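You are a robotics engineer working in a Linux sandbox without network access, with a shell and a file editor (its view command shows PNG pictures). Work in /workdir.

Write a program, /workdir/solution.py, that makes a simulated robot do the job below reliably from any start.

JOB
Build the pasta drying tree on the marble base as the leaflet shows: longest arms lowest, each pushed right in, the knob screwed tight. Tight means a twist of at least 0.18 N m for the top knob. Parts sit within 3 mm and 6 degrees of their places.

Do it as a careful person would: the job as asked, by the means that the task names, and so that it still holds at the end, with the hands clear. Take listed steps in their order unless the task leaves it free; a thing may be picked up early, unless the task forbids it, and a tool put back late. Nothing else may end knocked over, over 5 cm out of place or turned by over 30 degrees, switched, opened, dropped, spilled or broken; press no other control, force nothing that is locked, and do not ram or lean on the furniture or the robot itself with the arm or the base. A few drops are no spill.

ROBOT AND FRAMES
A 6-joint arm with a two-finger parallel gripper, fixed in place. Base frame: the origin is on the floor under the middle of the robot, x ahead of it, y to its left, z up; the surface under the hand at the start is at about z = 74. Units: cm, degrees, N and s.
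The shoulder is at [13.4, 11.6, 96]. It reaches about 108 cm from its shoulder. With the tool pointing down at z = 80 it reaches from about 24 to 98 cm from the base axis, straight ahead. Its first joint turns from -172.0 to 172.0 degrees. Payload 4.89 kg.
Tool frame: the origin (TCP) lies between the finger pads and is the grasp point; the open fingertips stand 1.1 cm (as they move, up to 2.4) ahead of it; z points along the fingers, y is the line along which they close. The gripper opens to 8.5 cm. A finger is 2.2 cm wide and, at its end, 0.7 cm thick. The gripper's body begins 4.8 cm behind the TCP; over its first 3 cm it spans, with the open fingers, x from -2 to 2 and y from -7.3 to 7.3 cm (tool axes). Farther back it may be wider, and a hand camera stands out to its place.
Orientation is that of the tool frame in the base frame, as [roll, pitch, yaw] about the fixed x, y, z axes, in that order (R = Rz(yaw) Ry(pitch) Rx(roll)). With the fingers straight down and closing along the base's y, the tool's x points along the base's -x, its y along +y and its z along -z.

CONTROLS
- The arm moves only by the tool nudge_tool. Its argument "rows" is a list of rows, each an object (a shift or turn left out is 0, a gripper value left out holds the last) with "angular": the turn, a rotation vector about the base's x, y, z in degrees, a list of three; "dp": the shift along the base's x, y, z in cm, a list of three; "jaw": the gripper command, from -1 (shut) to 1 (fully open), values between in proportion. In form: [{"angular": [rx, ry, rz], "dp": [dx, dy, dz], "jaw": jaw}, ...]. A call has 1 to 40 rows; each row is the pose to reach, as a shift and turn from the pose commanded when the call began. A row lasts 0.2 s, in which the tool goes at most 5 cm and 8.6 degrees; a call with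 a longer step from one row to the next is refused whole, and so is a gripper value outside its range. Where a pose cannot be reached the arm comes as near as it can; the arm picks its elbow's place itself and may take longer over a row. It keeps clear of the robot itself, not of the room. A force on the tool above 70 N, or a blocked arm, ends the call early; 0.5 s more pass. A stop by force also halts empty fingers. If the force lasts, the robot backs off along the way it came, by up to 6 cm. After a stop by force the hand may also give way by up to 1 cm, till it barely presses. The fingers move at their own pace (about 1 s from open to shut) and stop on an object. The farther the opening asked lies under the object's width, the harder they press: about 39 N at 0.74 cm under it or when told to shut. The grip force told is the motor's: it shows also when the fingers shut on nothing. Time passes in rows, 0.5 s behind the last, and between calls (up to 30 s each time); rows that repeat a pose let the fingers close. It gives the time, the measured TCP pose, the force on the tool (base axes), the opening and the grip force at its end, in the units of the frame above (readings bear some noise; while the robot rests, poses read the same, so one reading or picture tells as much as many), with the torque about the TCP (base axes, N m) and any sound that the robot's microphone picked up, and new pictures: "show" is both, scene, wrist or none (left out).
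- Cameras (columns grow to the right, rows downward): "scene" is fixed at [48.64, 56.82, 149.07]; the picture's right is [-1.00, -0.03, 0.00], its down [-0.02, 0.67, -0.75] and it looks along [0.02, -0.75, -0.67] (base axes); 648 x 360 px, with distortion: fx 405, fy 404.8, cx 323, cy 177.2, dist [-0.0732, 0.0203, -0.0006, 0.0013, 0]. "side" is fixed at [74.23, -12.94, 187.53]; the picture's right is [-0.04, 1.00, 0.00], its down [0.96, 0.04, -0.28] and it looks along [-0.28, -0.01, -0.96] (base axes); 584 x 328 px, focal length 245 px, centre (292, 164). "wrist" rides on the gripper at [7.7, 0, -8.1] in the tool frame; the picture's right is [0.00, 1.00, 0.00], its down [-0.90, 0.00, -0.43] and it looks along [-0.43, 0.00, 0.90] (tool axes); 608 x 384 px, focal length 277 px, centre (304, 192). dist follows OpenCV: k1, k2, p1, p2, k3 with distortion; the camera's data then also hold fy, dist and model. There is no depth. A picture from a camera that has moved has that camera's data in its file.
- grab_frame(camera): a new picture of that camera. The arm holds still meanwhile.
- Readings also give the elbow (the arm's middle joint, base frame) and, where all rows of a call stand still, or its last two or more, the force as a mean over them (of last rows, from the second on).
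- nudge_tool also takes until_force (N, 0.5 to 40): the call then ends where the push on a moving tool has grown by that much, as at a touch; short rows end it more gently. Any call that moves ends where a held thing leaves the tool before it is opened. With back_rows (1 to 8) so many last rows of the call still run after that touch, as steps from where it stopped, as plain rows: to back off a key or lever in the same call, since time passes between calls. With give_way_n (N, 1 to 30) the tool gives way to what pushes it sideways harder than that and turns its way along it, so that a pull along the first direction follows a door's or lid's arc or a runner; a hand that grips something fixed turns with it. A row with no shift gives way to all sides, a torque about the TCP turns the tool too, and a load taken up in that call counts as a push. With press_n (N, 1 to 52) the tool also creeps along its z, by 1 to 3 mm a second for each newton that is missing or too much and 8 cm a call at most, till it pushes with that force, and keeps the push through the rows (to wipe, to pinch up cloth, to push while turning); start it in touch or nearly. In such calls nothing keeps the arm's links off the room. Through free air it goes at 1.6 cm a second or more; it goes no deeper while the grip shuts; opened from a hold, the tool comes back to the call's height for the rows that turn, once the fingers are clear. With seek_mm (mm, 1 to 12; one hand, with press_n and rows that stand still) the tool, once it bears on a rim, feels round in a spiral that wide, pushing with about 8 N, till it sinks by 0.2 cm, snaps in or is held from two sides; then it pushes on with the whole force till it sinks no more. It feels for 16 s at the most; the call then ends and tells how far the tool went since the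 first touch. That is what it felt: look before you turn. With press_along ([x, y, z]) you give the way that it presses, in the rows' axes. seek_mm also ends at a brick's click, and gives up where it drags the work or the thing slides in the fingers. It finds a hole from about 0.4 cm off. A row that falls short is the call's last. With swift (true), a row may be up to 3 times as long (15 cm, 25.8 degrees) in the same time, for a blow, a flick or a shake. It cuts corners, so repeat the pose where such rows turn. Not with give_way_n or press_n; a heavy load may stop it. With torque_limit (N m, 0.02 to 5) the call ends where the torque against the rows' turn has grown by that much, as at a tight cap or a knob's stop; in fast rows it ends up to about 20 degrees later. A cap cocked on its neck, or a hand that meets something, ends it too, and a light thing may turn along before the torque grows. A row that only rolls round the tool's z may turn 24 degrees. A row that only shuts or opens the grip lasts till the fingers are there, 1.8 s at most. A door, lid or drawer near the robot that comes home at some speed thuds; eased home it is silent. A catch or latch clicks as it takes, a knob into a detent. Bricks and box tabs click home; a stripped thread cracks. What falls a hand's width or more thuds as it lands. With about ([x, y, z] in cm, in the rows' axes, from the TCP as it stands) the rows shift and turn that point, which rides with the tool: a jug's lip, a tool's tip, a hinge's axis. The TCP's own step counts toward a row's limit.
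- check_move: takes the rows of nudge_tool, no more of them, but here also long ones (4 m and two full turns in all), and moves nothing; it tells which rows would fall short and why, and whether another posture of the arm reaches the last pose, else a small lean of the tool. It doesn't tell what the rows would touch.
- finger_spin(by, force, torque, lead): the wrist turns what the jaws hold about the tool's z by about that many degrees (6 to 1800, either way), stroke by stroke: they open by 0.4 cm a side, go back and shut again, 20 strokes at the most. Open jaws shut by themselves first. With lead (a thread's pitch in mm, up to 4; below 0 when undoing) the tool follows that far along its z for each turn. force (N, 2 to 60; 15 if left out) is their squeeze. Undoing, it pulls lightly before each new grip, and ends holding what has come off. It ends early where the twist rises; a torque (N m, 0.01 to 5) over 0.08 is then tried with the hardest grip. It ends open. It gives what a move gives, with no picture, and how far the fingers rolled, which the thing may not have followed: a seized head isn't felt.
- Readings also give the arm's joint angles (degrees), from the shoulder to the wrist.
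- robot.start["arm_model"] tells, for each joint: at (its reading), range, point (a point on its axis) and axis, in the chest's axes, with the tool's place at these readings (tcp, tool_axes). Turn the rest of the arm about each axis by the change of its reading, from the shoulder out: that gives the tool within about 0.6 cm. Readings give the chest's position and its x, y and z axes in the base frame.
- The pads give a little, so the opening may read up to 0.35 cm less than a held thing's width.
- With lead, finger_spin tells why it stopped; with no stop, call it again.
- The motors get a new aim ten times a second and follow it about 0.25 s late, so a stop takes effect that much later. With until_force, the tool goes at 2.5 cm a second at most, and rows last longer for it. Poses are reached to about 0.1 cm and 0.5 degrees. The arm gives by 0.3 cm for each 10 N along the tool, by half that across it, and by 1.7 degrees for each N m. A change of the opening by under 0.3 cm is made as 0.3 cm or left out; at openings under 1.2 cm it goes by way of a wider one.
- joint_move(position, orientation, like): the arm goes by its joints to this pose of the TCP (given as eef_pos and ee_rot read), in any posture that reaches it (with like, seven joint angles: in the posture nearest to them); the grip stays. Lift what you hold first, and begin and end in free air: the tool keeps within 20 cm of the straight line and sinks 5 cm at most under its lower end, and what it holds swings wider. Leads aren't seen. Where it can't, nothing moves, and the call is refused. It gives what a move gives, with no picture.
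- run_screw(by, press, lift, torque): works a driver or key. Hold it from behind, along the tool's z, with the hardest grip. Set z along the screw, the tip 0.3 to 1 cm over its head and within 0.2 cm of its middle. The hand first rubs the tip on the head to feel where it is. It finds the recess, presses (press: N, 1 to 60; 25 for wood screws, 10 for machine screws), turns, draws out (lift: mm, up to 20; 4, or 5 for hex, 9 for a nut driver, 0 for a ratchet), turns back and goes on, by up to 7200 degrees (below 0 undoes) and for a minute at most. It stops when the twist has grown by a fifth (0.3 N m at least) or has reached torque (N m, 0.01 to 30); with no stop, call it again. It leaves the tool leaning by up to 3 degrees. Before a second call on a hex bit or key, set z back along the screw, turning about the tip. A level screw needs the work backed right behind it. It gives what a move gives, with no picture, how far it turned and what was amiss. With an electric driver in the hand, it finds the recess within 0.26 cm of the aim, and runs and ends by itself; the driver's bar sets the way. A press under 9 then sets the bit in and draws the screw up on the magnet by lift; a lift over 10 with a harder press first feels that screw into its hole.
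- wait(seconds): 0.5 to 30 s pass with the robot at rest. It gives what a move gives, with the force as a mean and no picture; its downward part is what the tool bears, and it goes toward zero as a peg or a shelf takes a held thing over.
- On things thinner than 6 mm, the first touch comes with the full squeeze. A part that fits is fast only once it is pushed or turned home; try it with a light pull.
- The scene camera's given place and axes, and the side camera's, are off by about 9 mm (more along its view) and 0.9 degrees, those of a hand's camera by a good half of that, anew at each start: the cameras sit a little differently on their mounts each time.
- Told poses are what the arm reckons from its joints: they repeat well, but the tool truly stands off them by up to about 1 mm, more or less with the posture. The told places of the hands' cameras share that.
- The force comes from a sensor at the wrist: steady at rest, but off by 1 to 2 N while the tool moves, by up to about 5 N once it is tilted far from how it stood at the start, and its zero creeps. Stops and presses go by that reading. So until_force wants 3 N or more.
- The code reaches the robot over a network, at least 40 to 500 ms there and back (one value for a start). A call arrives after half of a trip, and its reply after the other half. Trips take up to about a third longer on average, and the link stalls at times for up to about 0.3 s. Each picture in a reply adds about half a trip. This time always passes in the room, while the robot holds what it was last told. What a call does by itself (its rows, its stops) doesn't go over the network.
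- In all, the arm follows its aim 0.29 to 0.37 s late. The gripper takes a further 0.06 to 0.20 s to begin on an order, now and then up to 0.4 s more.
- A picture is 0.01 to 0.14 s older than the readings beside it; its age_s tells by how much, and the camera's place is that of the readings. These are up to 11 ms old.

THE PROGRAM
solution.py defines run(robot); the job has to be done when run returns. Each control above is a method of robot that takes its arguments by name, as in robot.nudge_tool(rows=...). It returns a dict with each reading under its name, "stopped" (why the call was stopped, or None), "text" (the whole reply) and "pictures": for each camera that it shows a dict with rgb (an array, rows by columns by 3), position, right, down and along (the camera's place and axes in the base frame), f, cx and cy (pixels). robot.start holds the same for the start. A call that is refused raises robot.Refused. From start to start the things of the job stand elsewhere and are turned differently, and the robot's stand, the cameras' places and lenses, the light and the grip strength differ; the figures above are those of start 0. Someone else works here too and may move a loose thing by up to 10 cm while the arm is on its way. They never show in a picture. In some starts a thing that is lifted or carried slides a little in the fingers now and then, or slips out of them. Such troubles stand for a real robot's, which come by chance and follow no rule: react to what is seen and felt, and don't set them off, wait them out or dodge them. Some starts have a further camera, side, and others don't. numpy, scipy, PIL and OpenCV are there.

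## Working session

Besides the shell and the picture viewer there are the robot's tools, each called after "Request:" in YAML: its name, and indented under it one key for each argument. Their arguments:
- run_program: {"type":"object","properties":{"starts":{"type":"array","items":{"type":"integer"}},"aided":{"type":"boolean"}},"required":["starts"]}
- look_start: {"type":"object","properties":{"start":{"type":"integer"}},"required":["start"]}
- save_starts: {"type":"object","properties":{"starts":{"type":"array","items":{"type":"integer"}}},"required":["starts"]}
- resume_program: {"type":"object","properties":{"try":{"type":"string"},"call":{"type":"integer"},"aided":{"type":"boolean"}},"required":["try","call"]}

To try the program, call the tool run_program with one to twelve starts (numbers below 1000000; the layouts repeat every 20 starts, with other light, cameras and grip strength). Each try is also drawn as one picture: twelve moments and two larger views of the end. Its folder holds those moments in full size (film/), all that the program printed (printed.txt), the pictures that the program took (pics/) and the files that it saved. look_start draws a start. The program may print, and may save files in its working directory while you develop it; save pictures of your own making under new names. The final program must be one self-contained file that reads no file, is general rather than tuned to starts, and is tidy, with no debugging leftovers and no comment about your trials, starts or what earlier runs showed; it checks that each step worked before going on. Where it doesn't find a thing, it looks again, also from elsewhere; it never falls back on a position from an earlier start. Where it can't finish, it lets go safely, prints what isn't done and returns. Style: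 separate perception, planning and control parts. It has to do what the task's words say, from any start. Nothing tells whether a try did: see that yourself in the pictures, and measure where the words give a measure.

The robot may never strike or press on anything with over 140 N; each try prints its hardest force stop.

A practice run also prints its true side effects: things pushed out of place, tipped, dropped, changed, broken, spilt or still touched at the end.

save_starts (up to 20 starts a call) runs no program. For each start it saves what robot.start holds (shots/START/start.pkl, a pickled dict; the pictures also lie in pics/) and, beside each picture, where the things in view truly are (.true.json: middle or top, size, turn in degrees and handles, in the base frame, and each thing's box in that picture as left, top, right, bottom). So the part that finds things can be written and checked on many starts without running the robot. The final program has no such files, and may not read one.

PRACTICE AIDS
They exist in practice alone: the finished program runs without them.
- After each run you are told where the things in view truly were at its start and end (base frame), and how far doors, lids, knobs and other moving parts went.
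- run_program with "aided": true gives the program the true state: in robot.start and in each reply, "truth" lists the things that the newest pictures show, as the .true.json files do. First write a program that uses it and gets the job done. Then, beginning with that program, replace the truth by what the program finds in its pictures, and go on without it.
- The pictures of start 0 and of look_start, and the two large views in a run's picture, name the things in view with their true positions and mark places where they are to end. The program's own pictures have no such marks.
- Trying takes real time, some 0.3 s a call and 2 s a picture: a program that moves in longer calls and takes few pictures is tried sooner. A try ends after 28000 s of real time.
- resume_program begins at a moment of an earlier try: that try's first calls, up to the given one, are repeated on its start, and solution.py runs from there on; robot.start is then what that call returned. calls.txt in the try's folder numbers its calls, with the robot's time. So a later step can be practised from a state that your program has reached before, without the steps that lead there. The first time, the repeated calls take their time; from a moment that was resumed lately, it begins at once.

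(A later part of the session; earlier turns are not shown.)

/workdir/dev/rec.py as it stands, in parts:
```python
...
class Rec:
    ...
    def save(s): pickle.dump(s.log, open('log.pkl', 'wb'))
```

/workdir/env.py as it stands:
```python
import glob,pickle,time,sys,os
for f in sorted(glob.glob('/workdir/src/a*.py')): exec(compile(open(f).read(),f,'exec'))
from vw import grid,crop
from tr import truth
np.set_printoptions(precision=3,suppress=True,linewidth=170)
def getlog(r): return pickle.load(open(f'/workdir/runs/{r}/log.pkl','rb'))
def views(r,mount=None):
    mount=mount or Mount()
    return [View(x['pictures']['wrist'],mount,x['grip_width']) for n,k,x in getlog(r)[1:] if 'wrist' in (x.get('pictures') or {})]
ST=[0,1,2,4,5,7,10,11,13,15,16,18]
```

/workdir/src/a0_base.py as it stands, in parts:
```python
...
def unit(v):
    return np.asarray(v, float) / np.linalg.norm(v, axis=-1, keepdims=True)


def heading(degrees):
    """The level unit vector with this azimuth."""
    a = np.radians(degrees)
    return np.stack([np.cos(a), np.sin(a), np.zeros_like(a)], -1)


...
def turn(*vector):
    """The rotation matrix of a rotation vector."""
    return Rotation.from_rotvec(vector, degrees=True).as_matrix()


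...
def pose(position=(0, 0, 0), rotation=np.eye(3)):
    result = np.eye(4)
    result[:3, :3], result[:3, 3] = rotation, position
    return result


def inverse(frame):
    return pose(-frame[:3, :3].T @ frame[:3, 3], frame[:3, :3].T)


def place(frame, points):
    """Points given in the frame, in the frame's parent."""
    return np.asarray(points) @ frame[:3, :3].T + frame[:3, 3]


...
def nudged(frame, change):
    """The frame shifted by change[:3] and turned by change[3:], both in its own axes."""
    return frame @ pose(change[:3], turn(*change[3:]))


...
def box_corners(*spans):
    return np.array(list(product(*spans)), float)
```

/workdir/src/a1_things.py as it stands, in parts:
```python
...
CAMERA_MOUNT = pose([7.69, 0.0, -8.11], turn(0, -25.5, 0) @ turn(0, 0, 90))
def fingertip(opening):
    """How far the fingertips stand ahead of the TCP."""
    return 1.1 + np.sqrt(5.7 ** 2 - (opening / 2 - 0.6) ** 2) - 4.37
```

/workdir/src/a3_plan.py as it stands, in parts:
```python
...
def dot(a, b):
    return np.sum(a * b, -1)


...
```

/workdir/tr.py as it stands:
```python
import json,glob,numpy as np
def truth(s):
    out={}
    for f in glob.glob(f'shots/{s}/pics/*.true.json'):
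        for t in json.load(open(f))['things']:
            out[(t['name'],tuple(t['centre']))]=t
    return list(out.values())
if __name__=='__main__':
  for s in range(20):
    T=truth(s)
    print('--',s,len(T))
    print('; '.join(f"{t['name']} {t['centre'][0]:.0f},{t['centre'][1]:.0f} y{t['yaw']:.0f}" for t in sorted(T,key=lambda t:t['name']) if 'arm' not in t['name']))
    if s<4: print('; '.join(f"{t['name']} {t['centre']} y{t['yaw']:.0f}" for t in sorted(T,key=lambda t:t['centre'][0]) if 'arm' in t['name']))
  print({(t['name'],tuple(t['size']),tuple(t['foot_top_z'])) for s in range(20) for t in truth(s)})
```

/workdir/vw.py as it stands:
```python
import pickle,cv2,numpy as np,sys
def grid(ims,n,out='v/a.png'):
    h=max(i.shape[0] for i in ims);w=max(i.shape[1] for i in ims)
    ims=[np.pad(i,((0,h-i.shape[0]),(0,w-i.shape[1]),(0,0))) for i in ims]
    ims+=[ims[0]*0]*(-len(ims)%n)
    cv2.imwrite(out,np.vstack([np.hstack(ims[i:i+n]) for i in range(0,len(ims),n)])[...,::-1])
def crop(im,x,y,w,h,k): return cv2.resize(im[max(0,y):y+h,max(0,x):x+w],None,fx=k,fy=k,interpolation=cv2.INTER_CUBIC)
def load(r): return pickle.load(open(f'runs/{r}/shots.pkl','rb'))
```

View /workdir/v/a.png

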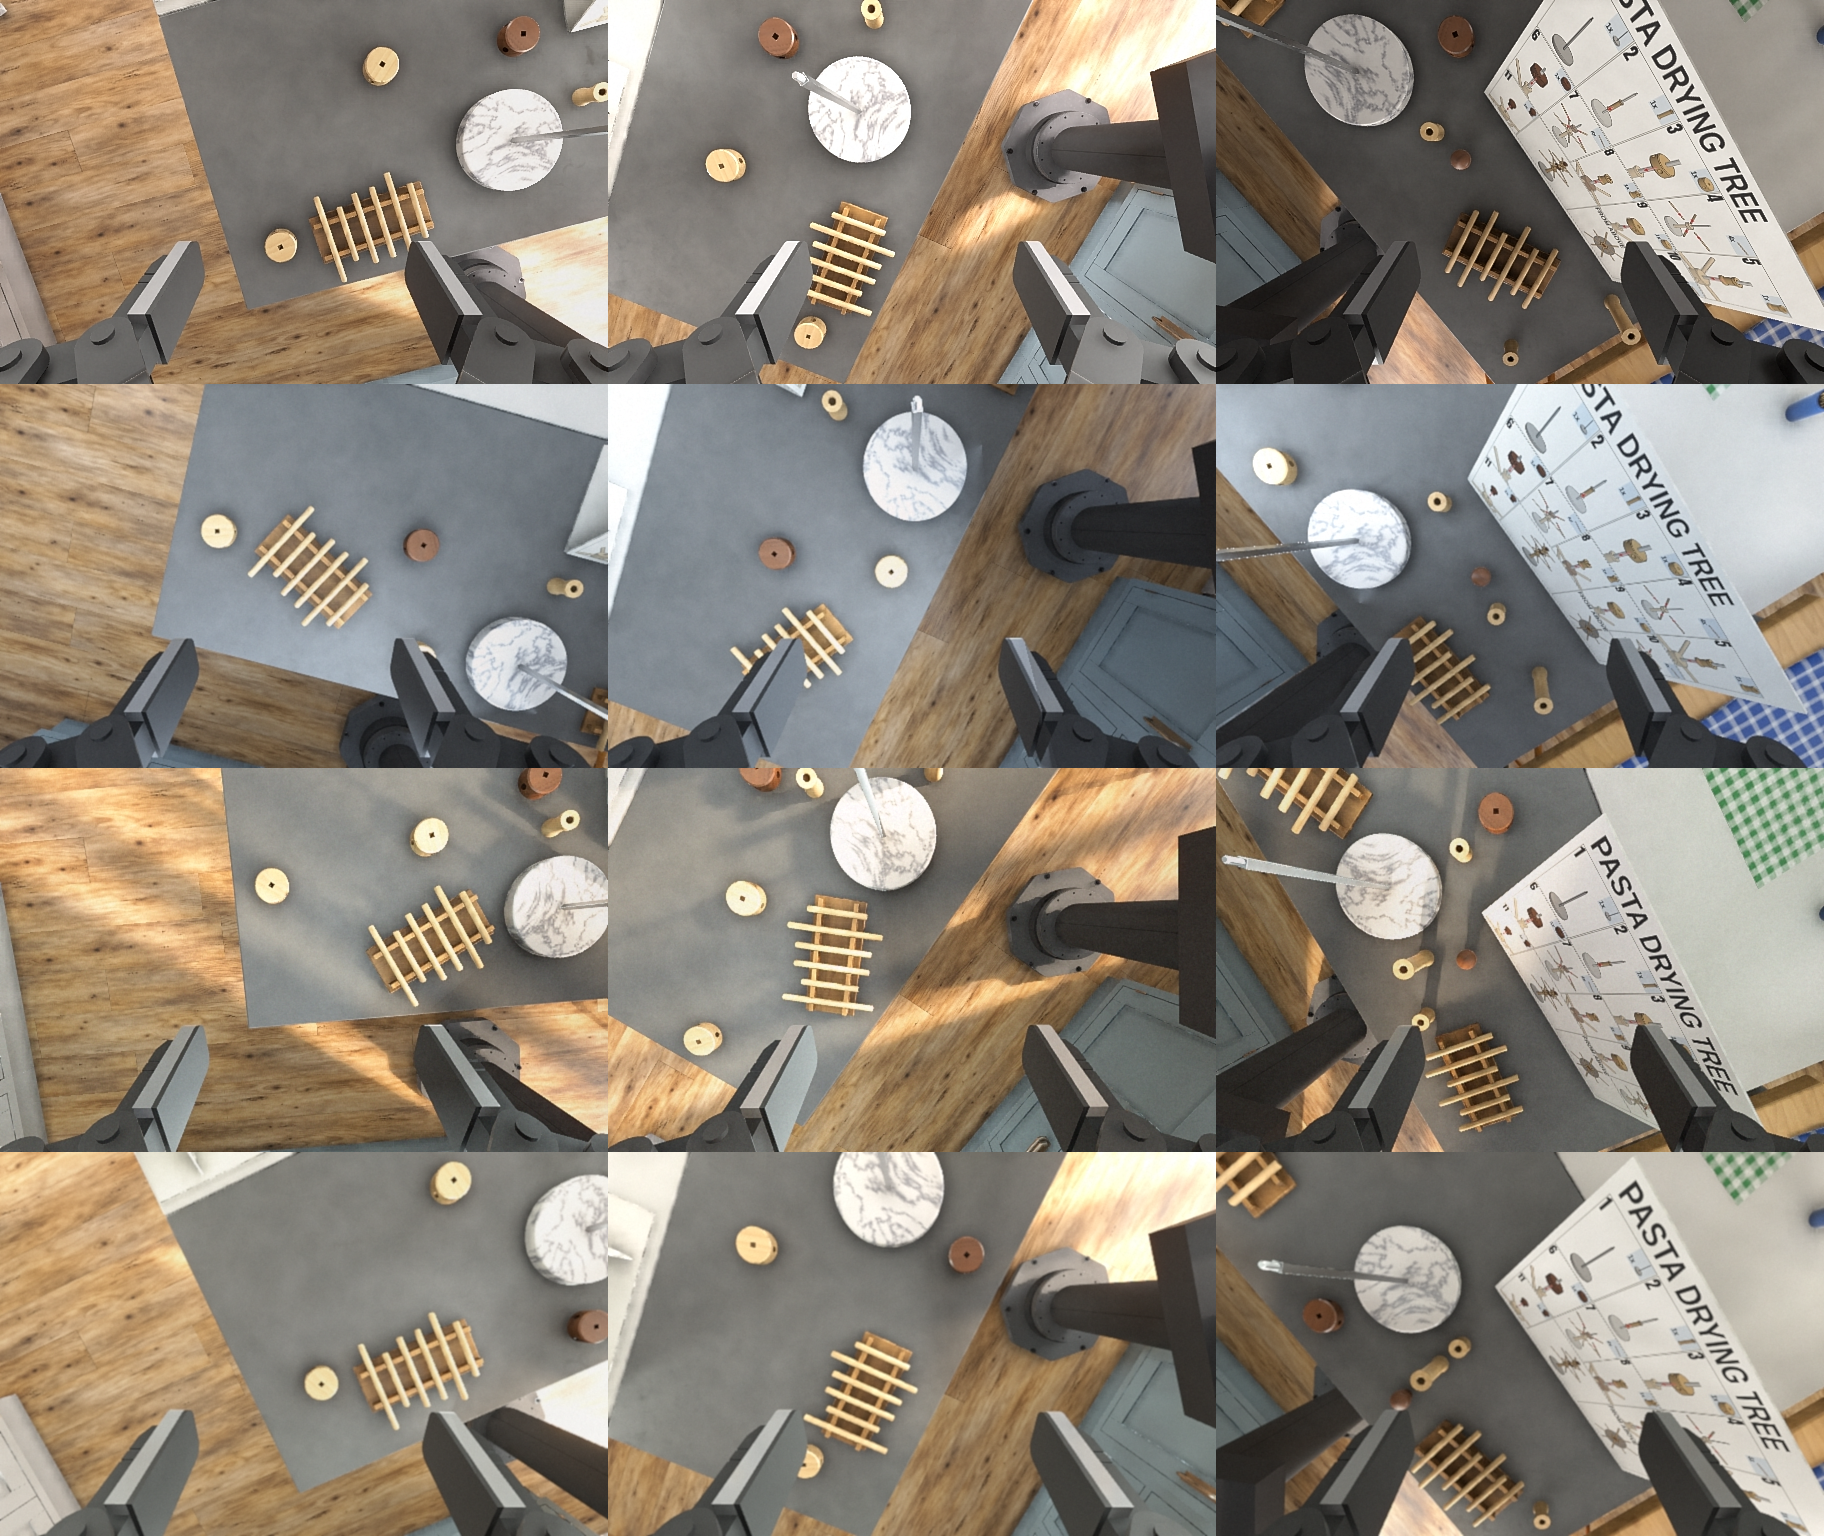

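```bash
cd /workdir && cat > src/a2_see.py <<'E'

# ======================================================================================
# Perception
# ======================================================================================

@dataclass
class Mount:
    """How the hand camera truly sits against its told place: a shift and a turn in its own axes."""
    error: tuple = (0.0,) * 6


class View:
    """One picture from the hand camera."""

    def __init__(self, picture, mount, opening):
        self.rgb = np.asarray(picture["rgb"])
        axes = np.c_[picture["right"], picture["down"], picture["along"]]
        self.told = pose(picture["position"], Rotation.from_matrix(axes).as_matrix())
        self.tool = self.told @ inverse(CAMERA_MOUNT)
        self.focal, self.centre = picture["f"], np.array([picture["cx"], picture["cy"]])
        self.mount, self.opening = mount, opening

    @property
    def camera(self):
        return nudged(self.told, self.mount.error)

    def project(self, points):
        local = place(inverse(self.camera), points)
        return self.centre + self.focal * local[..., :2] / np.maximum(local[..., 2:], 0.5)

    def rays(self, pixels):
        """Lines of sight in the camera's own axes."""
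        return unit(np.c_[(pixels - self.centre) / self.focal, np.ones(len(pixels))])

    def hand_mask(self, margin):
        """The pixels that the gripper covers, and those within the margin of them."""
        mask = np.zeros(self.rgb.shape[:2], np.uint8)
        gap, tip = self.opening / 2, fingertip(self.opening)
        pad = np.r_[box_corners((-1.1, 1.1), (gap, gap + 0.75), [tip]),
                    box_corners((-1.1, 1.1), (gap, gap + 1.3), (tip - 0.65, tip - 3.8))]
        link = np.r_[box_corners((-1.9, 1.9), (gap - 0.3, gap + 2.2), [tip - 3.9]),
                     box_corners((-1.9, 1.9), (0, 7.3), [-6.0])]
        for piece, side in product((pad, link), (1, -1)):
            outline = cv2.convexHull(self.project(place(self.tool, piece * (1, side, 1))).astype(np.int32))
            cv2.fillConvexPoly(mask, outline, 1)
        return cv2.dilate(mask, np.ones((2 * margin + 1,) * 2, np.uint8)) > 0
E
cat > t.py <<'E'
from env import *
def cmd_views(r,mount):
    L=getlog(r);C=View(L[0][2]['pictures']['wrist'],mount,8.5).tool;out=[]
    for n,k,x in L[1:]:
        row=k['rows'][-1];C=pose(C[:3,3]+row.get('dp',0),turn(*row.get('angular',[0,0,0]))@C[:3,:3])
        if x.get('pictures'):
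            v=View(x['pictures']['wrist'],mount,x['grip_width']);v.cmd=C@CAMERA_MOUNT;out.append(v)
    return out
def matches(V):
    sift=cv2.SIFT_create(1200,contrastThreshold=0.02,enable_precise_upscale=True);F=[]
    for v in V:
        k,d=sift.detectAndCompute(cv2.cvtColor(v.rgb,cv2.COLOR_RGB2GRAY),(~v.hand_mask(25)).astype('u1'))
        F.append((v.rays(np.array([p.pt for p in k])),d))
    M=[];bf=cv2.BFMatcher()
    for i in range(len(V)):
        for j in range(i):
            for a,b in bf.knnMatch(F[i][1],F[j][1],2):
                if a.distance<.7*b.distance: M.append((i,j,*F[i][0][a.queryIdx],*F[j][0][a.trainIdx]))
    return np.array(M)
def resid(C,M):
    i,j=M[:,0].astype(int),M[:,1].astype(int)
    a=np.einsum('nij,nj->ni',C[i,:3,:3],M[:,2:5]);b=np.einsum('nij,nj->ni',C[j,:3,:3],M[:,5:8])
    t=unit(C[i,:3,3]-C[j,:3,3]);na,nb=np.cross(t,a),np.cross(t,b)
    return 277*dot(na,b)/np.sqrt(dot(na,na)+dot(nb,nb))
for s in ST:
    V=cmd_views(f'014_start{s}',Mount())[:16];t=time.time();M=matches(V)
    out=[]
    for name in ('told','cmd'):
        T=np.array([getattr(v,name) for v in V]);f=lambda e,M:resid(T@nudged(np.eye(4),e),M)
        e=np.zeros(6);m=M
        for gate in (15,4,1.5):
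            m=M[np.abs(f(e,M))<gate];e=least_squares(f,e,args=(m,),loss='cauchy',f_scale=gate/4).x
        out.append(f'{name} {len(m)} {np.median(np.abs(f(e,m))):.3f} {e}')
    print(s,len(M),*out,'%.1fs'%(time.time()-t))
E
python t.py
```

```text
0 3356 told 2026 0.109 [-0.569  0.216 -0.343 -0.37   0.005 -0.048] cmd 2009 0.364 [-0.65   0.465 -0.414 -0.096  0.226 -0.019] 1.5s
1 4100 told 2823 0.121 [ 0.037  0.169  0.164 -0.233 -0.108  0.011] cmd 2816 0.330 [ 0.054  0.314  0.101 -0.068 -0.078  0.122] 1.6s
2 3887 told 2289 0.132 [-0.073  0.483 -0.303  0.361 -0.032 -0.19 ] cmd 2263 0.412 [ 0.056  0.636 -0.454  0.504 -0.259 -0.154] 1.7s
4 3903 told 2358 0.129 [ 0.185  0.151 -0.633 -0.245  0.405 -0.988] cmd 2341 0.299 [ 0.2    0.297 -0.613 -0.071  0.338 -0.917] 1.6s
5 4587 told 2873 0.143 [ 0.479 -0.467 -0.36  -0.423 -0.091  0.095] cmd 2858 0.333 [ 0.504 -0.41  -0.316 -0.429 -0.081  0.102] 1.8s
7 4972 told 3403 0.135 [0.114 0.199 0.367 0.109 0.223 0.157] cmd 3388 0.238 [0.107 0.197 0.353 0.037 0.279 0.256] 1.8s
10 4890 told 3034 0.130 [ 0.446  0.571 -0.    -0.534 -0.156 -0.019] cmd 3032 0.355 [ 0.527  0.678 -0.039 -0.424 -0.354 -0.085] 1.8s
11 4313 told 2897 0.144 [-0.348 -0.326  0.433  0.135  0.366  0.078] cmd 2877 0.290 [-0.302 -0.19   0.395  0.302  0.322  0.118] 1.9s
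13 5064 told 3072 0.163 [-0.07  -0.078 -0.254  0.314  0.009 -0.17 ] cmd 3062 0.235 [-0.028 -0.038 -0.227  0.293  0.035 -0.194] 1.7s
15 3158 told 1953 0.146 [-0.121 -0.121  0.021 -0.164 -0.247  0.008] cmd 1947 0.331 [-0.046 -0.08   0.004 -0.234 -0.437  0.177] 1.7s
16 3505 told 2449 0.171 [-0.008  0.36   0.454 -0.146  0.149  0.129] cmd 2435 0.357 [ 0.024  0.432  0.432 -0.142  0.124  0.126] 1.3s
18 4724 told 3193 0.112 [-0.261 -0.132  1.328  0.22   0.016 -0.397] cmd 3177 0.345 [-0.261 -0.103  1.372  0.22   0.017 -0.343] 1.7s
```

```bash
cd /workdir && cat >> src/a2_see.py <<'E'


def calibrate(views):
    """The mount error that best makes the lines of sight to matching spots meet."""
    sift, matcher = cv2.SIFT_create(1200, contrastThreshold=0.02, enable_precise_upscale=True), cv2.BFMatcher()
    spots = []
    for view in views:
        keys, looks = sift.detectAndCompute(cv2.cvtColor(view.rgb, cv2.COLOR_RGB2GRAY), np.uint8(~view.hand_mask(25)))
        spots.append((view.rays(np.array([key.pt for key in keys]).reshape(-1, 2)), looks))
    pairs = np.array([(i, j, *spots[i][0][best.queryIdx], *spots[j][0][best.trainIdx])
                      for i in range(len(views)) for j in range(i) if min(len(spots[i][0]), len(spots[j][0])) > 1
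                      for best, second in matcher.knnMatch(spots[i][1], spots[j][1], 2)
                      if best.distance < 0.7 * second.distance])
    told = np.array([view.told for view in views])

    def misses(error, chosen):
        cameras = told @ nudged(np.eye(4), error)
        one, other = cameras[chosen[:, 0].astype(int)], cameras[chosen[:, 1].astype(int)]
        ray = np.einsum("nij,nj->ni", one[:, :3, :3], chosen[:, 2:5])
        other_ray = np.einsum("nij,nj->ni", other[:, :3, :3], chosen[:, 5:8])
        baseline = (one - other)[:, :3, 3]
        normal, other_normal = np.cross(baseline, ray), np.cross(baseline, other_ray)
        spread = np.sqrt(dot(normal, normal) + dot(other_normal, other_normal)) + 1e-9
        return views[0].focal * dot(normal, other_ray) / spread

    error = np.zeros(6)
    for gate in (15.0, 4.0, 1.5):
        chosen = pairs[np.abs(misses(error, pairs)) < gate]
        error = least_squares(misses, error, args=(chosen,), loss="cauchy", f_scale=gate / 4).x
    return error
E
cat >> env.py <<'E'
def cviews(s):
    r=f'014_start{s}';m=Mount();V=views(r,m);f=f'/workdir/runs/{r}/mount.npy'
    if not os.path.exists(f): np.save(f,calibrate(V[:16]))
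    m.error=np.load(f);return V
class Zoom:
    def __init__(s,v,c,w,h,k,gain=1):
        s.x,s.y,s.k=int(c[0]-w/2),int(c[1]-h/2),k
        im=cv2.getRectSubPix(v.rgb,(w,h),(s.x+(w-1)/2,s.y+(h-1)/2))
        if gain!=1: im=np.uint8(255*(im/255)**(1/gain))
        s.im=cv2.resize(im,None,fx=k,fy=k,interpolation=cv2.INTER_CUBIC)
    def xy(s,p): return np.int32(((np.array(p)-(s.x,s.y)+.5)*s.k-.5)*16)
    def dots(s,P,col=(0,255,0),r=1):
        for p in np.reshape(P,(-1,2)): cv2.circle(s.im,tuple(map(int,s.xy(p))),int(r*16),col,-1,cv2.LINE_AA,4)
    def line(s,P,col=(0,255,0),closed=False): cv2.polylines(s.im,[s.xy(P)],closed,col,1,cv2.LINE_AA,4)
    def text(s,t): cv2.putText(s.im,str(t),(3,16),0,.5,(255,0,255),1,cv2.LINE_AA)
E
cat > t.py <<'E'
from env import *
ims=[]
for s in ST:
    V=cviews(s);v=V[-1];tip=fingertip(0)
    z=Zoom(v,v.project(place(v.tool,[1.1,0,tip-1.5])),70,100,6,1.3)
    z.dots(v.project(place(v.tool,box_corners([1.1],(-.75,0,.75),(tip,tip-3.75)))),r=2);z.text(f'{s} {v.opening}');ims.append(z.im)
    # half-split repeatability
    print(s,calibrate(V[:16:2])-v.mount.error,calibrate(V[1:16:2])-v.mount.error,calibrate(V[:8])-v.mount.error)
grid(ims,4)
E
python t.py
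```

```text
0 [-0.005 -0.03  -0.019 -0.049 -0.015  0.014] [ 0.003  0.001 -0.015 -0.006  0.004  0.001] [-0.015  0.127 -0.721  0.026  0.006  0.016]
1 [-0.004 -0.005  0.011 -0.009 -0.006  0.008] [ 0.007 -0.002 -0.003  0.005 -0.013  0.003] [ 0.006  0.052 -0.175  0.039 -0.001 -0.001]
2 [ 0.006  0.012  0.002  0.042  0.02  -0.007] [ 0.001  0.019  0.043  0.026 -0.029  0.014] [-0.011  0.053 -0.334 -0.008  0.02  -0.007]
4 [-0.009  0.054  0.016  0.069  0.026 -0.033] [ 0.011 -0.025  0.019 -0.041 -0.018  0.001] [ 0.042  0.682 -3.613  0.018 -0.038  0.036]
5 [-0.001 -0.005  0.014  0.018 -0.026  0.062] [ 0.009  0.011 -0.051 -0.016  0.005 -0.029] [ 0.032  0.024 -0.223 -0.003 -0.015 -0.073]
7 [ 0.023  0.02  -0.009  0.022 -0.018 -0.003] [-0.01  -0.008 -0.005 -0.013  0.006 -0.04 ] [-0.014 -0.033  0.116 -0.019  0.029  0.005]
10 [-0.009 -0.018 -0.001 -0.031 -0.    -0.016] [ 0.003 -0.017 -0.005 -0.022  0.01   0.012] [ 0.034  0.127 -0.278  0.065 -0.016  0.021]
11 [-0.009  0.012 -0.03  -0.026 -0.01  -0.003] [-0.021 -0.02   0.022 -0.     0.018  0.008] [-0.031  0.055 -0.098  0.052  0.027  0.012]
13 [-0.023 -0.039  0.055 -0.022  0.029  0.046] [ 0.017  0.04  -0.034  0.051 -0.011 -0.037] [ 0.009  0.113  0.005  0.074  0.004 -0.031]
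15 [-0.033 -0.005  0.015 -0.013  0.027  0.016] [-0.015 -0.003  0.04   0.014  0.001  0.019] [-0.003  0.114 -0.404  0.074  0.015 -0.004]
16 [-0.003  0.036 -0.039  0.022 -0.009 -0.015] [ 0.013  0.003  0.043  0.023 -0.019 -0.026] [ 0.035  0.036 -0.082  0.003 -0.018  0.042]
18 [-0.013 -0.014 -0.022 -0.034  0.009  0.001] [ 0.007  0.003  0.018  0.014  0.001 -0.01 ] [ 0.009 -0.06   0.402  0.016 -0.011  0.017]
```

View /workdir/v/a.png

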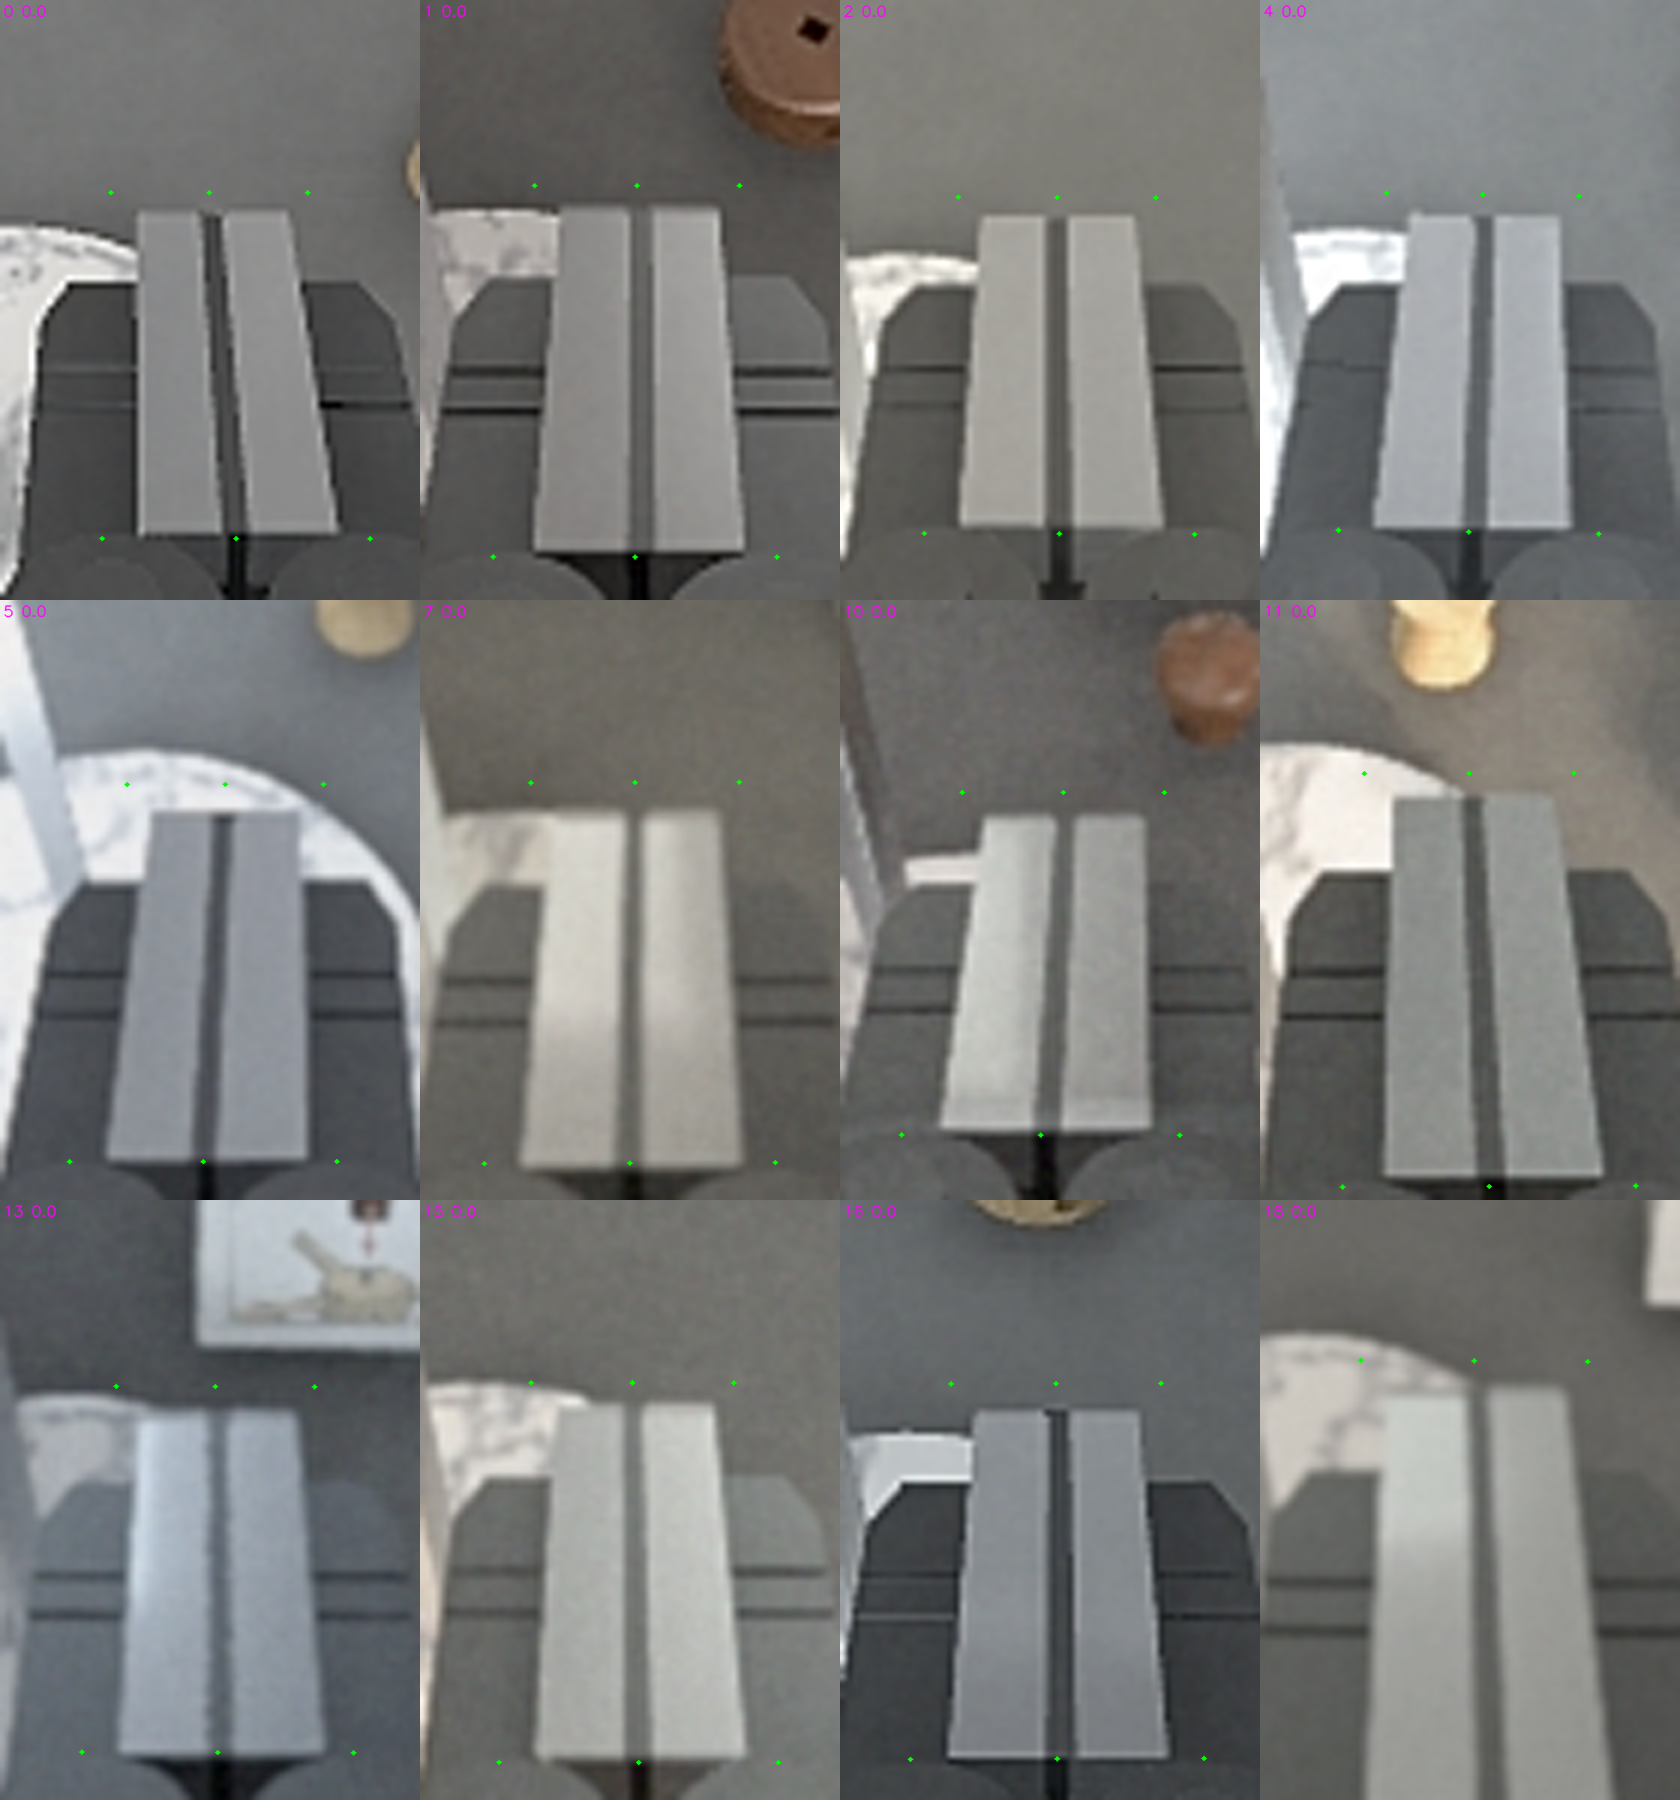

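```bash
cd /workdir && cat > t.py <<'E'
from env import *
ims=[]
for s in ST:
    V=cviews(s)[:8];T=truth(s)
    def lg(rgb): return np.log(rgb.astype('f4')+8)
    px=np.concatenate([lg(v.rgb[60:230:4,200:400:4]).reshape(-1,3) for v in V]);c=px-px.mean(1,keepdims=True)
    ref=np.median(c,0)
    for _ in range(3): ref=np.median(c[np.linalg.norm(c-ref,axis=1)<.08],0)
    row=f'{s} ref {ref} '
    for name,dz,r in (('pale hub',1.2,1.5),('dark hub',1.2,1.5),('long arm',.2,0),('short sleeve',1.8,1.05),('marble base',-11.6,5)):
        o=[]
        for t in T:
            if t['name']==name:
                for v in V:
                    u=v.project(np.array(t['centre'])+[r,0,dz]).round().astype(int)
                    if 0<=u[0]<608 and 0<=u[1]<230:
                        l=lg(v.rgb[u[1],u[0]])-ref;o.append((l[0]-l[2],l[0]-l[1],v.rgb[u[1],u[0]].max()))
        o=np.array(o);row+=f'| {name[:6]} rb {o[:,0].min():.2f}-{o[:,0].max():.2f} rg {o[:,1].min():.2f}-{o[:,1].max():.2f} v {o[:,2].min():.0f}'
    print(row)
    for i in (2,5):
        l=cv2.GaussianBlur(lg(V[i].rgb),(0,0),.8)-ref;rb=l[...,0]-l[...,2]
        ims.append(cv2.resize(cv2.applyColorMap(np.uint8(np.clip((rb+.1)/.8,0,1)*255),cv2.COLORMAP_TURBO)[...,::-1],None,fx=.75,fy=.75))
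grid(ims,4)
E
python t.py
```

```text
0 ref [ 0.     0.005 -0.005] | pale h rb 0.10-0.46 rg 0.02-0.16 v 224| dark h rb 0.37-0.53 rg 0.23-0.30 v 137| long a rb 0.11-0.53 rg 0.03-0.20 v 149| short  rb 0.39-0.44 rg 0.14-0.17 v 182| marble rb -0.02-0.00 rg -0.00-0.01 v 170
1 ref [ 0.034  0.001 -0.035] | pale h rb 0.34-0.41 rg 0.07-0.14 v 235| dark h rb 0.51-0.62 rg 0.29-0.33 v 90| long a rb 0.04-0.48 rg -0.03-0.18 v 174| short  rb 0.10-0.43 rg -0.02-0.15 v 175| marble rb -0.03--0.02 rg -0.01--0.00 v 125
2 ref [ 0.027  0.015 -0.043] | pale h rb 0.02-0.35 rg -0.01-0.10 v 254| dark h rb 0.58-0.62 rg 0.32-0.33 v 154| long a rb 0.03-0.46 rg -0.01-0.16 v 197| short  rb 0.21-0.43 rg 0.03-0.15 v 209| marble rb -0.07--0.02 rg -0.01-0.00 v 238
4 ref [-0.028  0.009  0.02 ] | pale h rb 0.15-0.37 rg 0.04-0.13 v 240| dark h rb 0.49-0.54 rg 0.29-0.31 v 156| long a rb 0.24-0.53 rg 0.04-0.19 v 169| short  rb 0.42-0.49 rg 0.17-0.18 v 183| marble rb 0.03-0.05 rg 0.02-0.04 v 254
5 ref [-0.047  0.001  0.047] | pale h rb 0.10-0.32 rg 0.04-0.10 v 246| dark h rb 0.49-0.53 rg 0.29-0.30 v 152| long a rb 0.17-0.51 rg 0.05-0.19 v 158| short  rb 0.42-0.46 rg 0.15-0.18 v 185| marble rb 0.07-0.09 rg 0.03-0.04 v 242
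7 ref [ 0.053  0.016 -0.069] | pale h rb 0.36-0.46 rg 0.08-0.16 v 203| dark h rb 0.49-0.51 rg 0.30-0.30 v 105| long a rb 0.40-0.53 rg 0.13-0.19 v 177| short  rb 0.42-0.47 rg 0.14-0.16 v 170| marble rb -0.01--0.01 rg 0.00-0.01 v 181
10 ref [ 0.023  0.003 -0.026] | pale h rb 0.36-0.42 rg 0.11-0.15 v 233| dark h rb 0.46-0.58 rg 0.28-0.35 v 152| long a rb 0.27-0.56 rg 0.05-0.21 v 155| short  rb 0.49-0.54 rg 0.17-0.20 v 166| marble rb -0.02--0.01 rg -0.01-0.01 v 209
11 ref [ 0.022  0.01  -0.033] | pale h rb 0.08-0.29 rg 0.00-0.07 v 249| dark h rb 0.53-0.61 rg 0.29-0.34 v 162| long a rb 0.17-0.60 rg 0.02-0.24 v 200| short  rb 0.07-0.55 rg -0.00-0.19 v 238| marble rb -0.03--0.02 rg -0.00-0.00 v 237
13 ref [-0.047  0.001  0.047] | pale h rb 0.43-0.50 rg 0.15-0.19 v 157| dark h rb 0.53-0.58 rg 0.28-0.31 v 83| long a rb 0.41-0.51 rg 0.16-0.19 v 109| short  rb 0.46-0.50 rg 0.17-0.19 v 133| marble rb 0.02-0.02 rg 0.01-0.02 v 174
15 ref [ 0.029  0.011 -0.04 ] | pale h rb -0.04-0.43 rg -0.02-0.16 v 213| dark h rb 0.49-0.49 rg 0.29-0.30 v 129| long a rb 0.34-0.54 rg 0.09-0.20 v 238| short  rb 0.25-0.55 rg 0.02-0.20 v 236| marble rb -0.01-0.02 rg -0.01-0.01 v 207
16 ref [-0.035  0.01   0.026] | pale h rb 0.35-0.43 rg 0.10-0.16 v 163| dark h rb 0.42-0.55 rg 0.27-0.32 v 120| long a rb 0.26-0.53 rg 0.07-0.20 v 130| short  rb 0.39-0.41 rg 0.15-0.16 v 177| marble rb 0.01-0.02 rg 0.01-0.03 v 189
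18 ref [ 0.027  0.009 -0.036] | pale h rb 0.24-0.41 rg 0.05-0.13 v 225| dark h rb 0.36-0.73 rg 0.22-0.38 v 98| long a rb 0.13-0.39 rg 0.01-0.13 v 235| short  rb 0.39-0.50 rg 0.13-0.19 v 177| marble rb -0.02-0.01 rg -0.01-0.01 v 192
```

View /workdir/v/a.png

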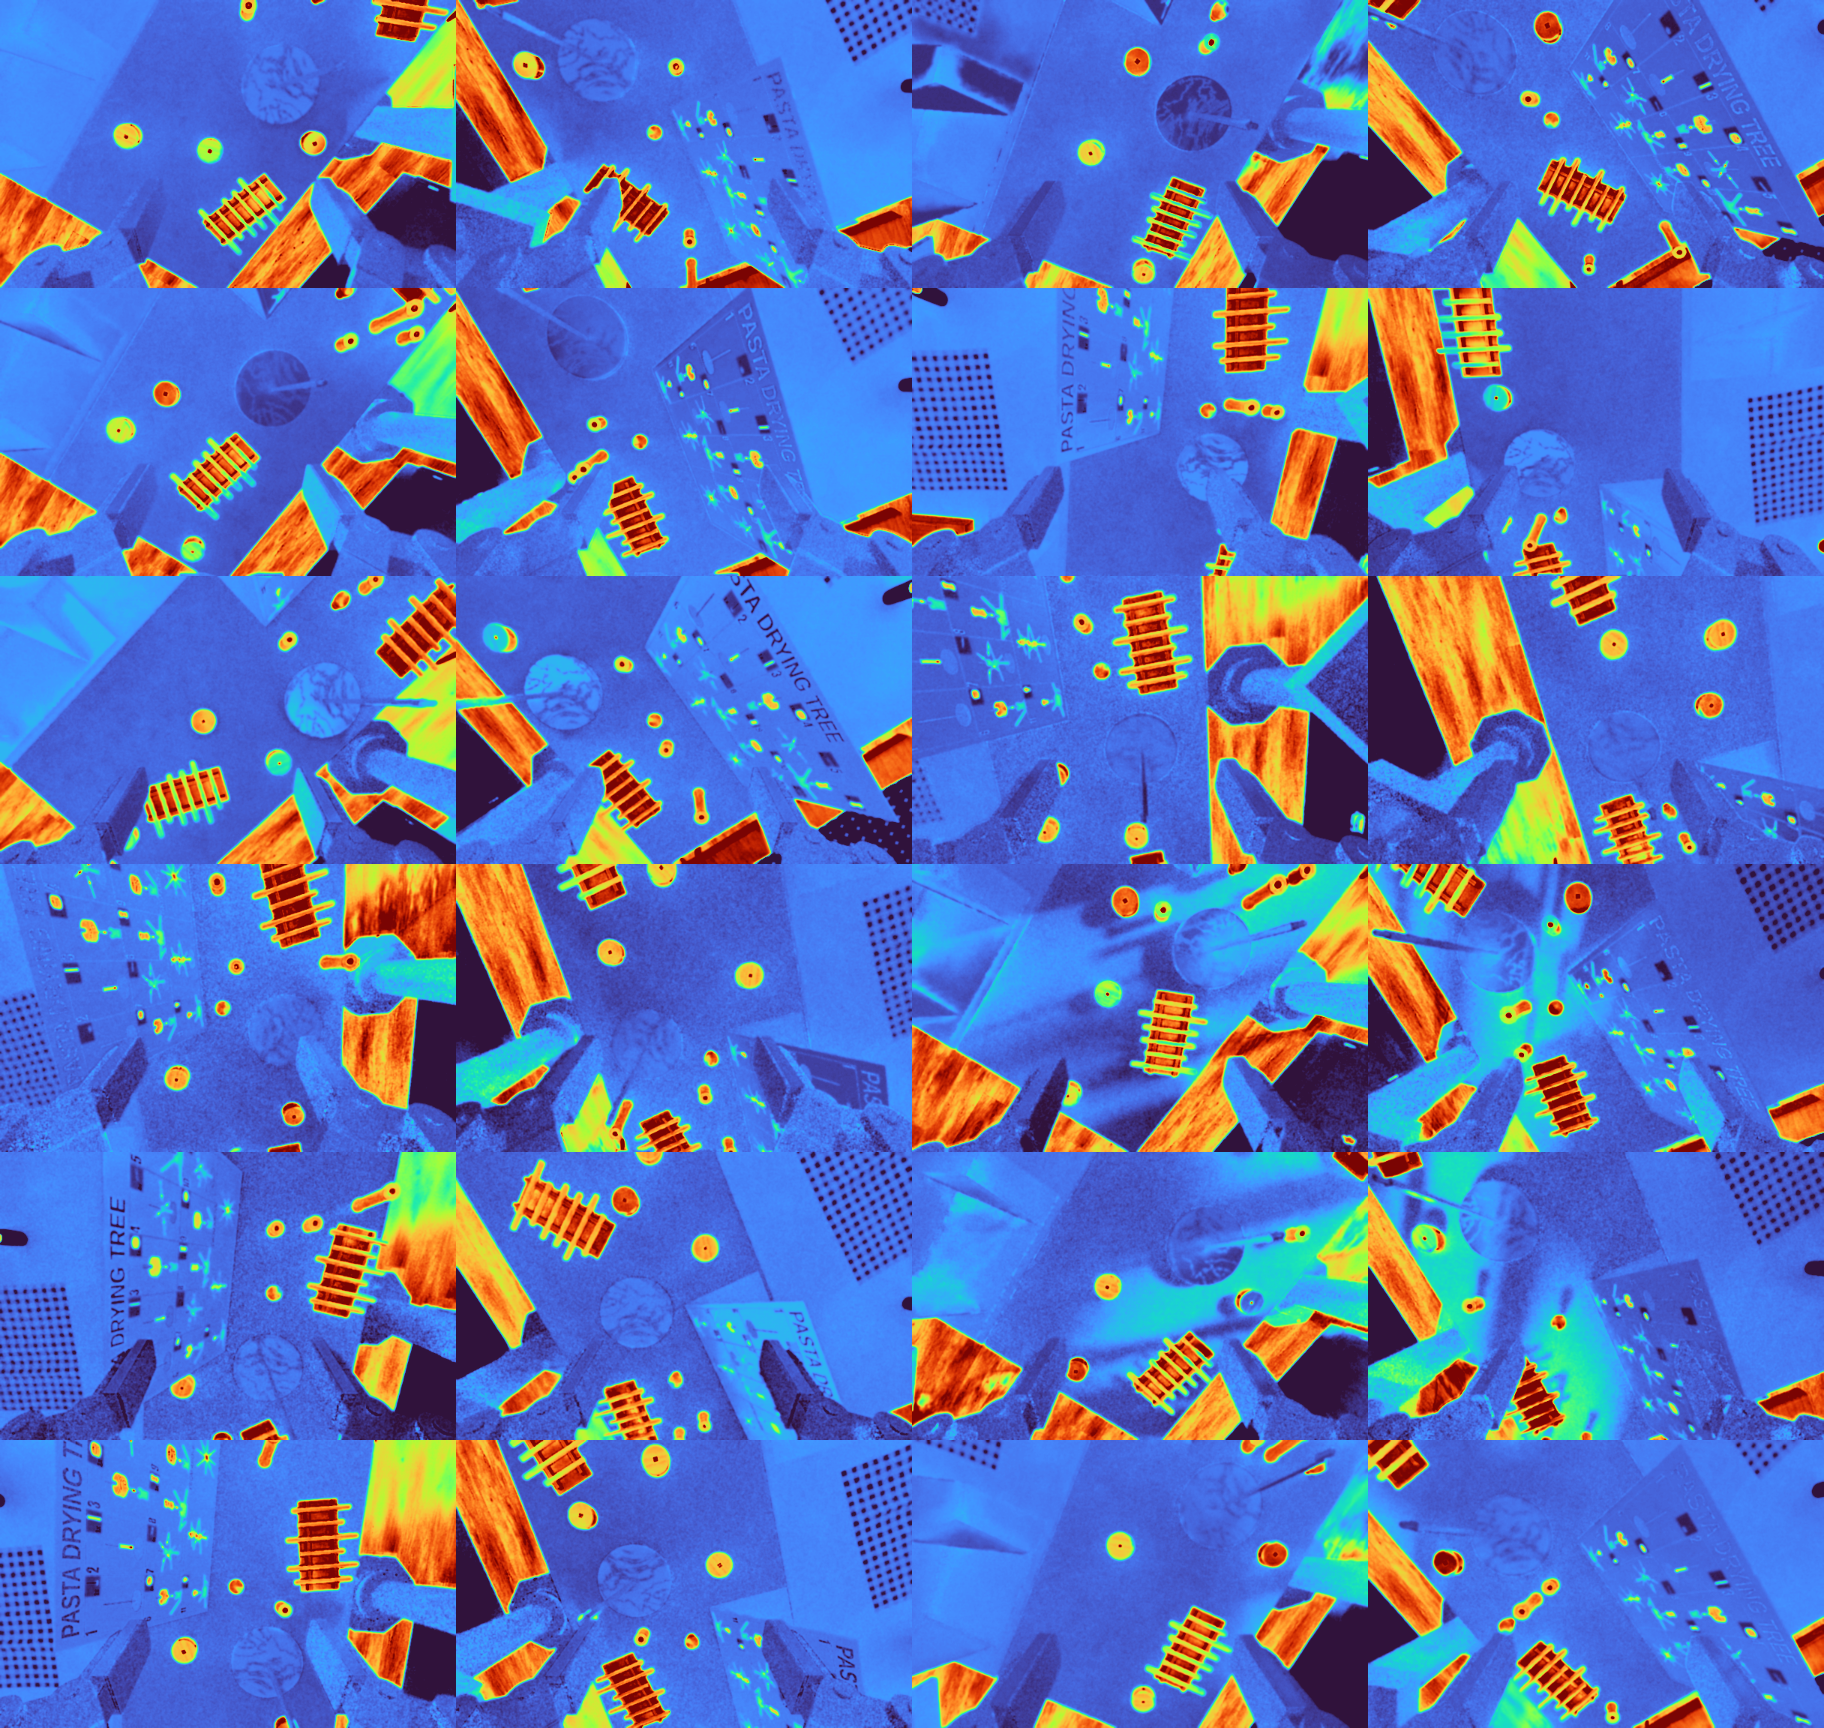

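```bash
cd /workdir && cat > t.py <<'E'
from env import *
def ramp(x,a,b): return np.clip((x-a)/(b-a),0,1)
def lg(rgb): return np.log(rgb.astype('f4')+8)
ims=[]
for s in ST:
    V=cviews(s)[:8];T=truth(s);b=np.array([t for t in T if 'base' in t['name']][0]['centre'])
    px=np.concatenate([lg(v.rgb[60:230:4,200:400:4]).reshape(-1,3) for v in V]);c=px-px.mean(1,keepdims=True);ref=np.median(c,0)
    u,w=np.meshgrid(np.arange(-80,80,.36),np.arange(50,-45,-.36))
    X=np.r_[b[:2],74]+u[...,None]*heading(-135)+w[...,None]*heading(-45)
    votes=[];cols=[]
    for v in V:
        l=cv2.GaussianBlur(lg(v.rgb),(0,0),.7)-ref;rb=l[...,0]-l[...,2];L=l.mean(2);hm=v.hand_mask(12)
        grey=(rb>-.08)&(rb<.27)&~hm
        lev=np.percentile(L[40:230,150:460][grey[40:230,150:460]],35)
        tb=(grey&(L<lev+.42)&(L>lev-.6)).astype('f4');tb[hm]=np.nan
        P=v.project(X).astype('f4');votes.append(cv2.remap(tb,P,None,cv2.INTER_NEAREST,borderValue=np.nan))
        im=v.rgb.astype('f4')*np.float32(120/np.exp(lev));im[hm]=np.nan;cols.append(cv2.remap(im,P,None,cv2.INTER_LINEAR,borderValue=(np.nan,)*3))
    ims.append(np.uint8(np.clip(np.nan_to_num(np.nanmedian(cols,0)),0,255)))
    ims.append(np.uint8(np.dstack([np.nan_to_num(np.nanmean(votes,0))*255]*2+[np.isfinite(votes).sum(0)*30])))
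grid(ims,4)
E
python t.py 2>/dev/null
```

```text
(no output)
```

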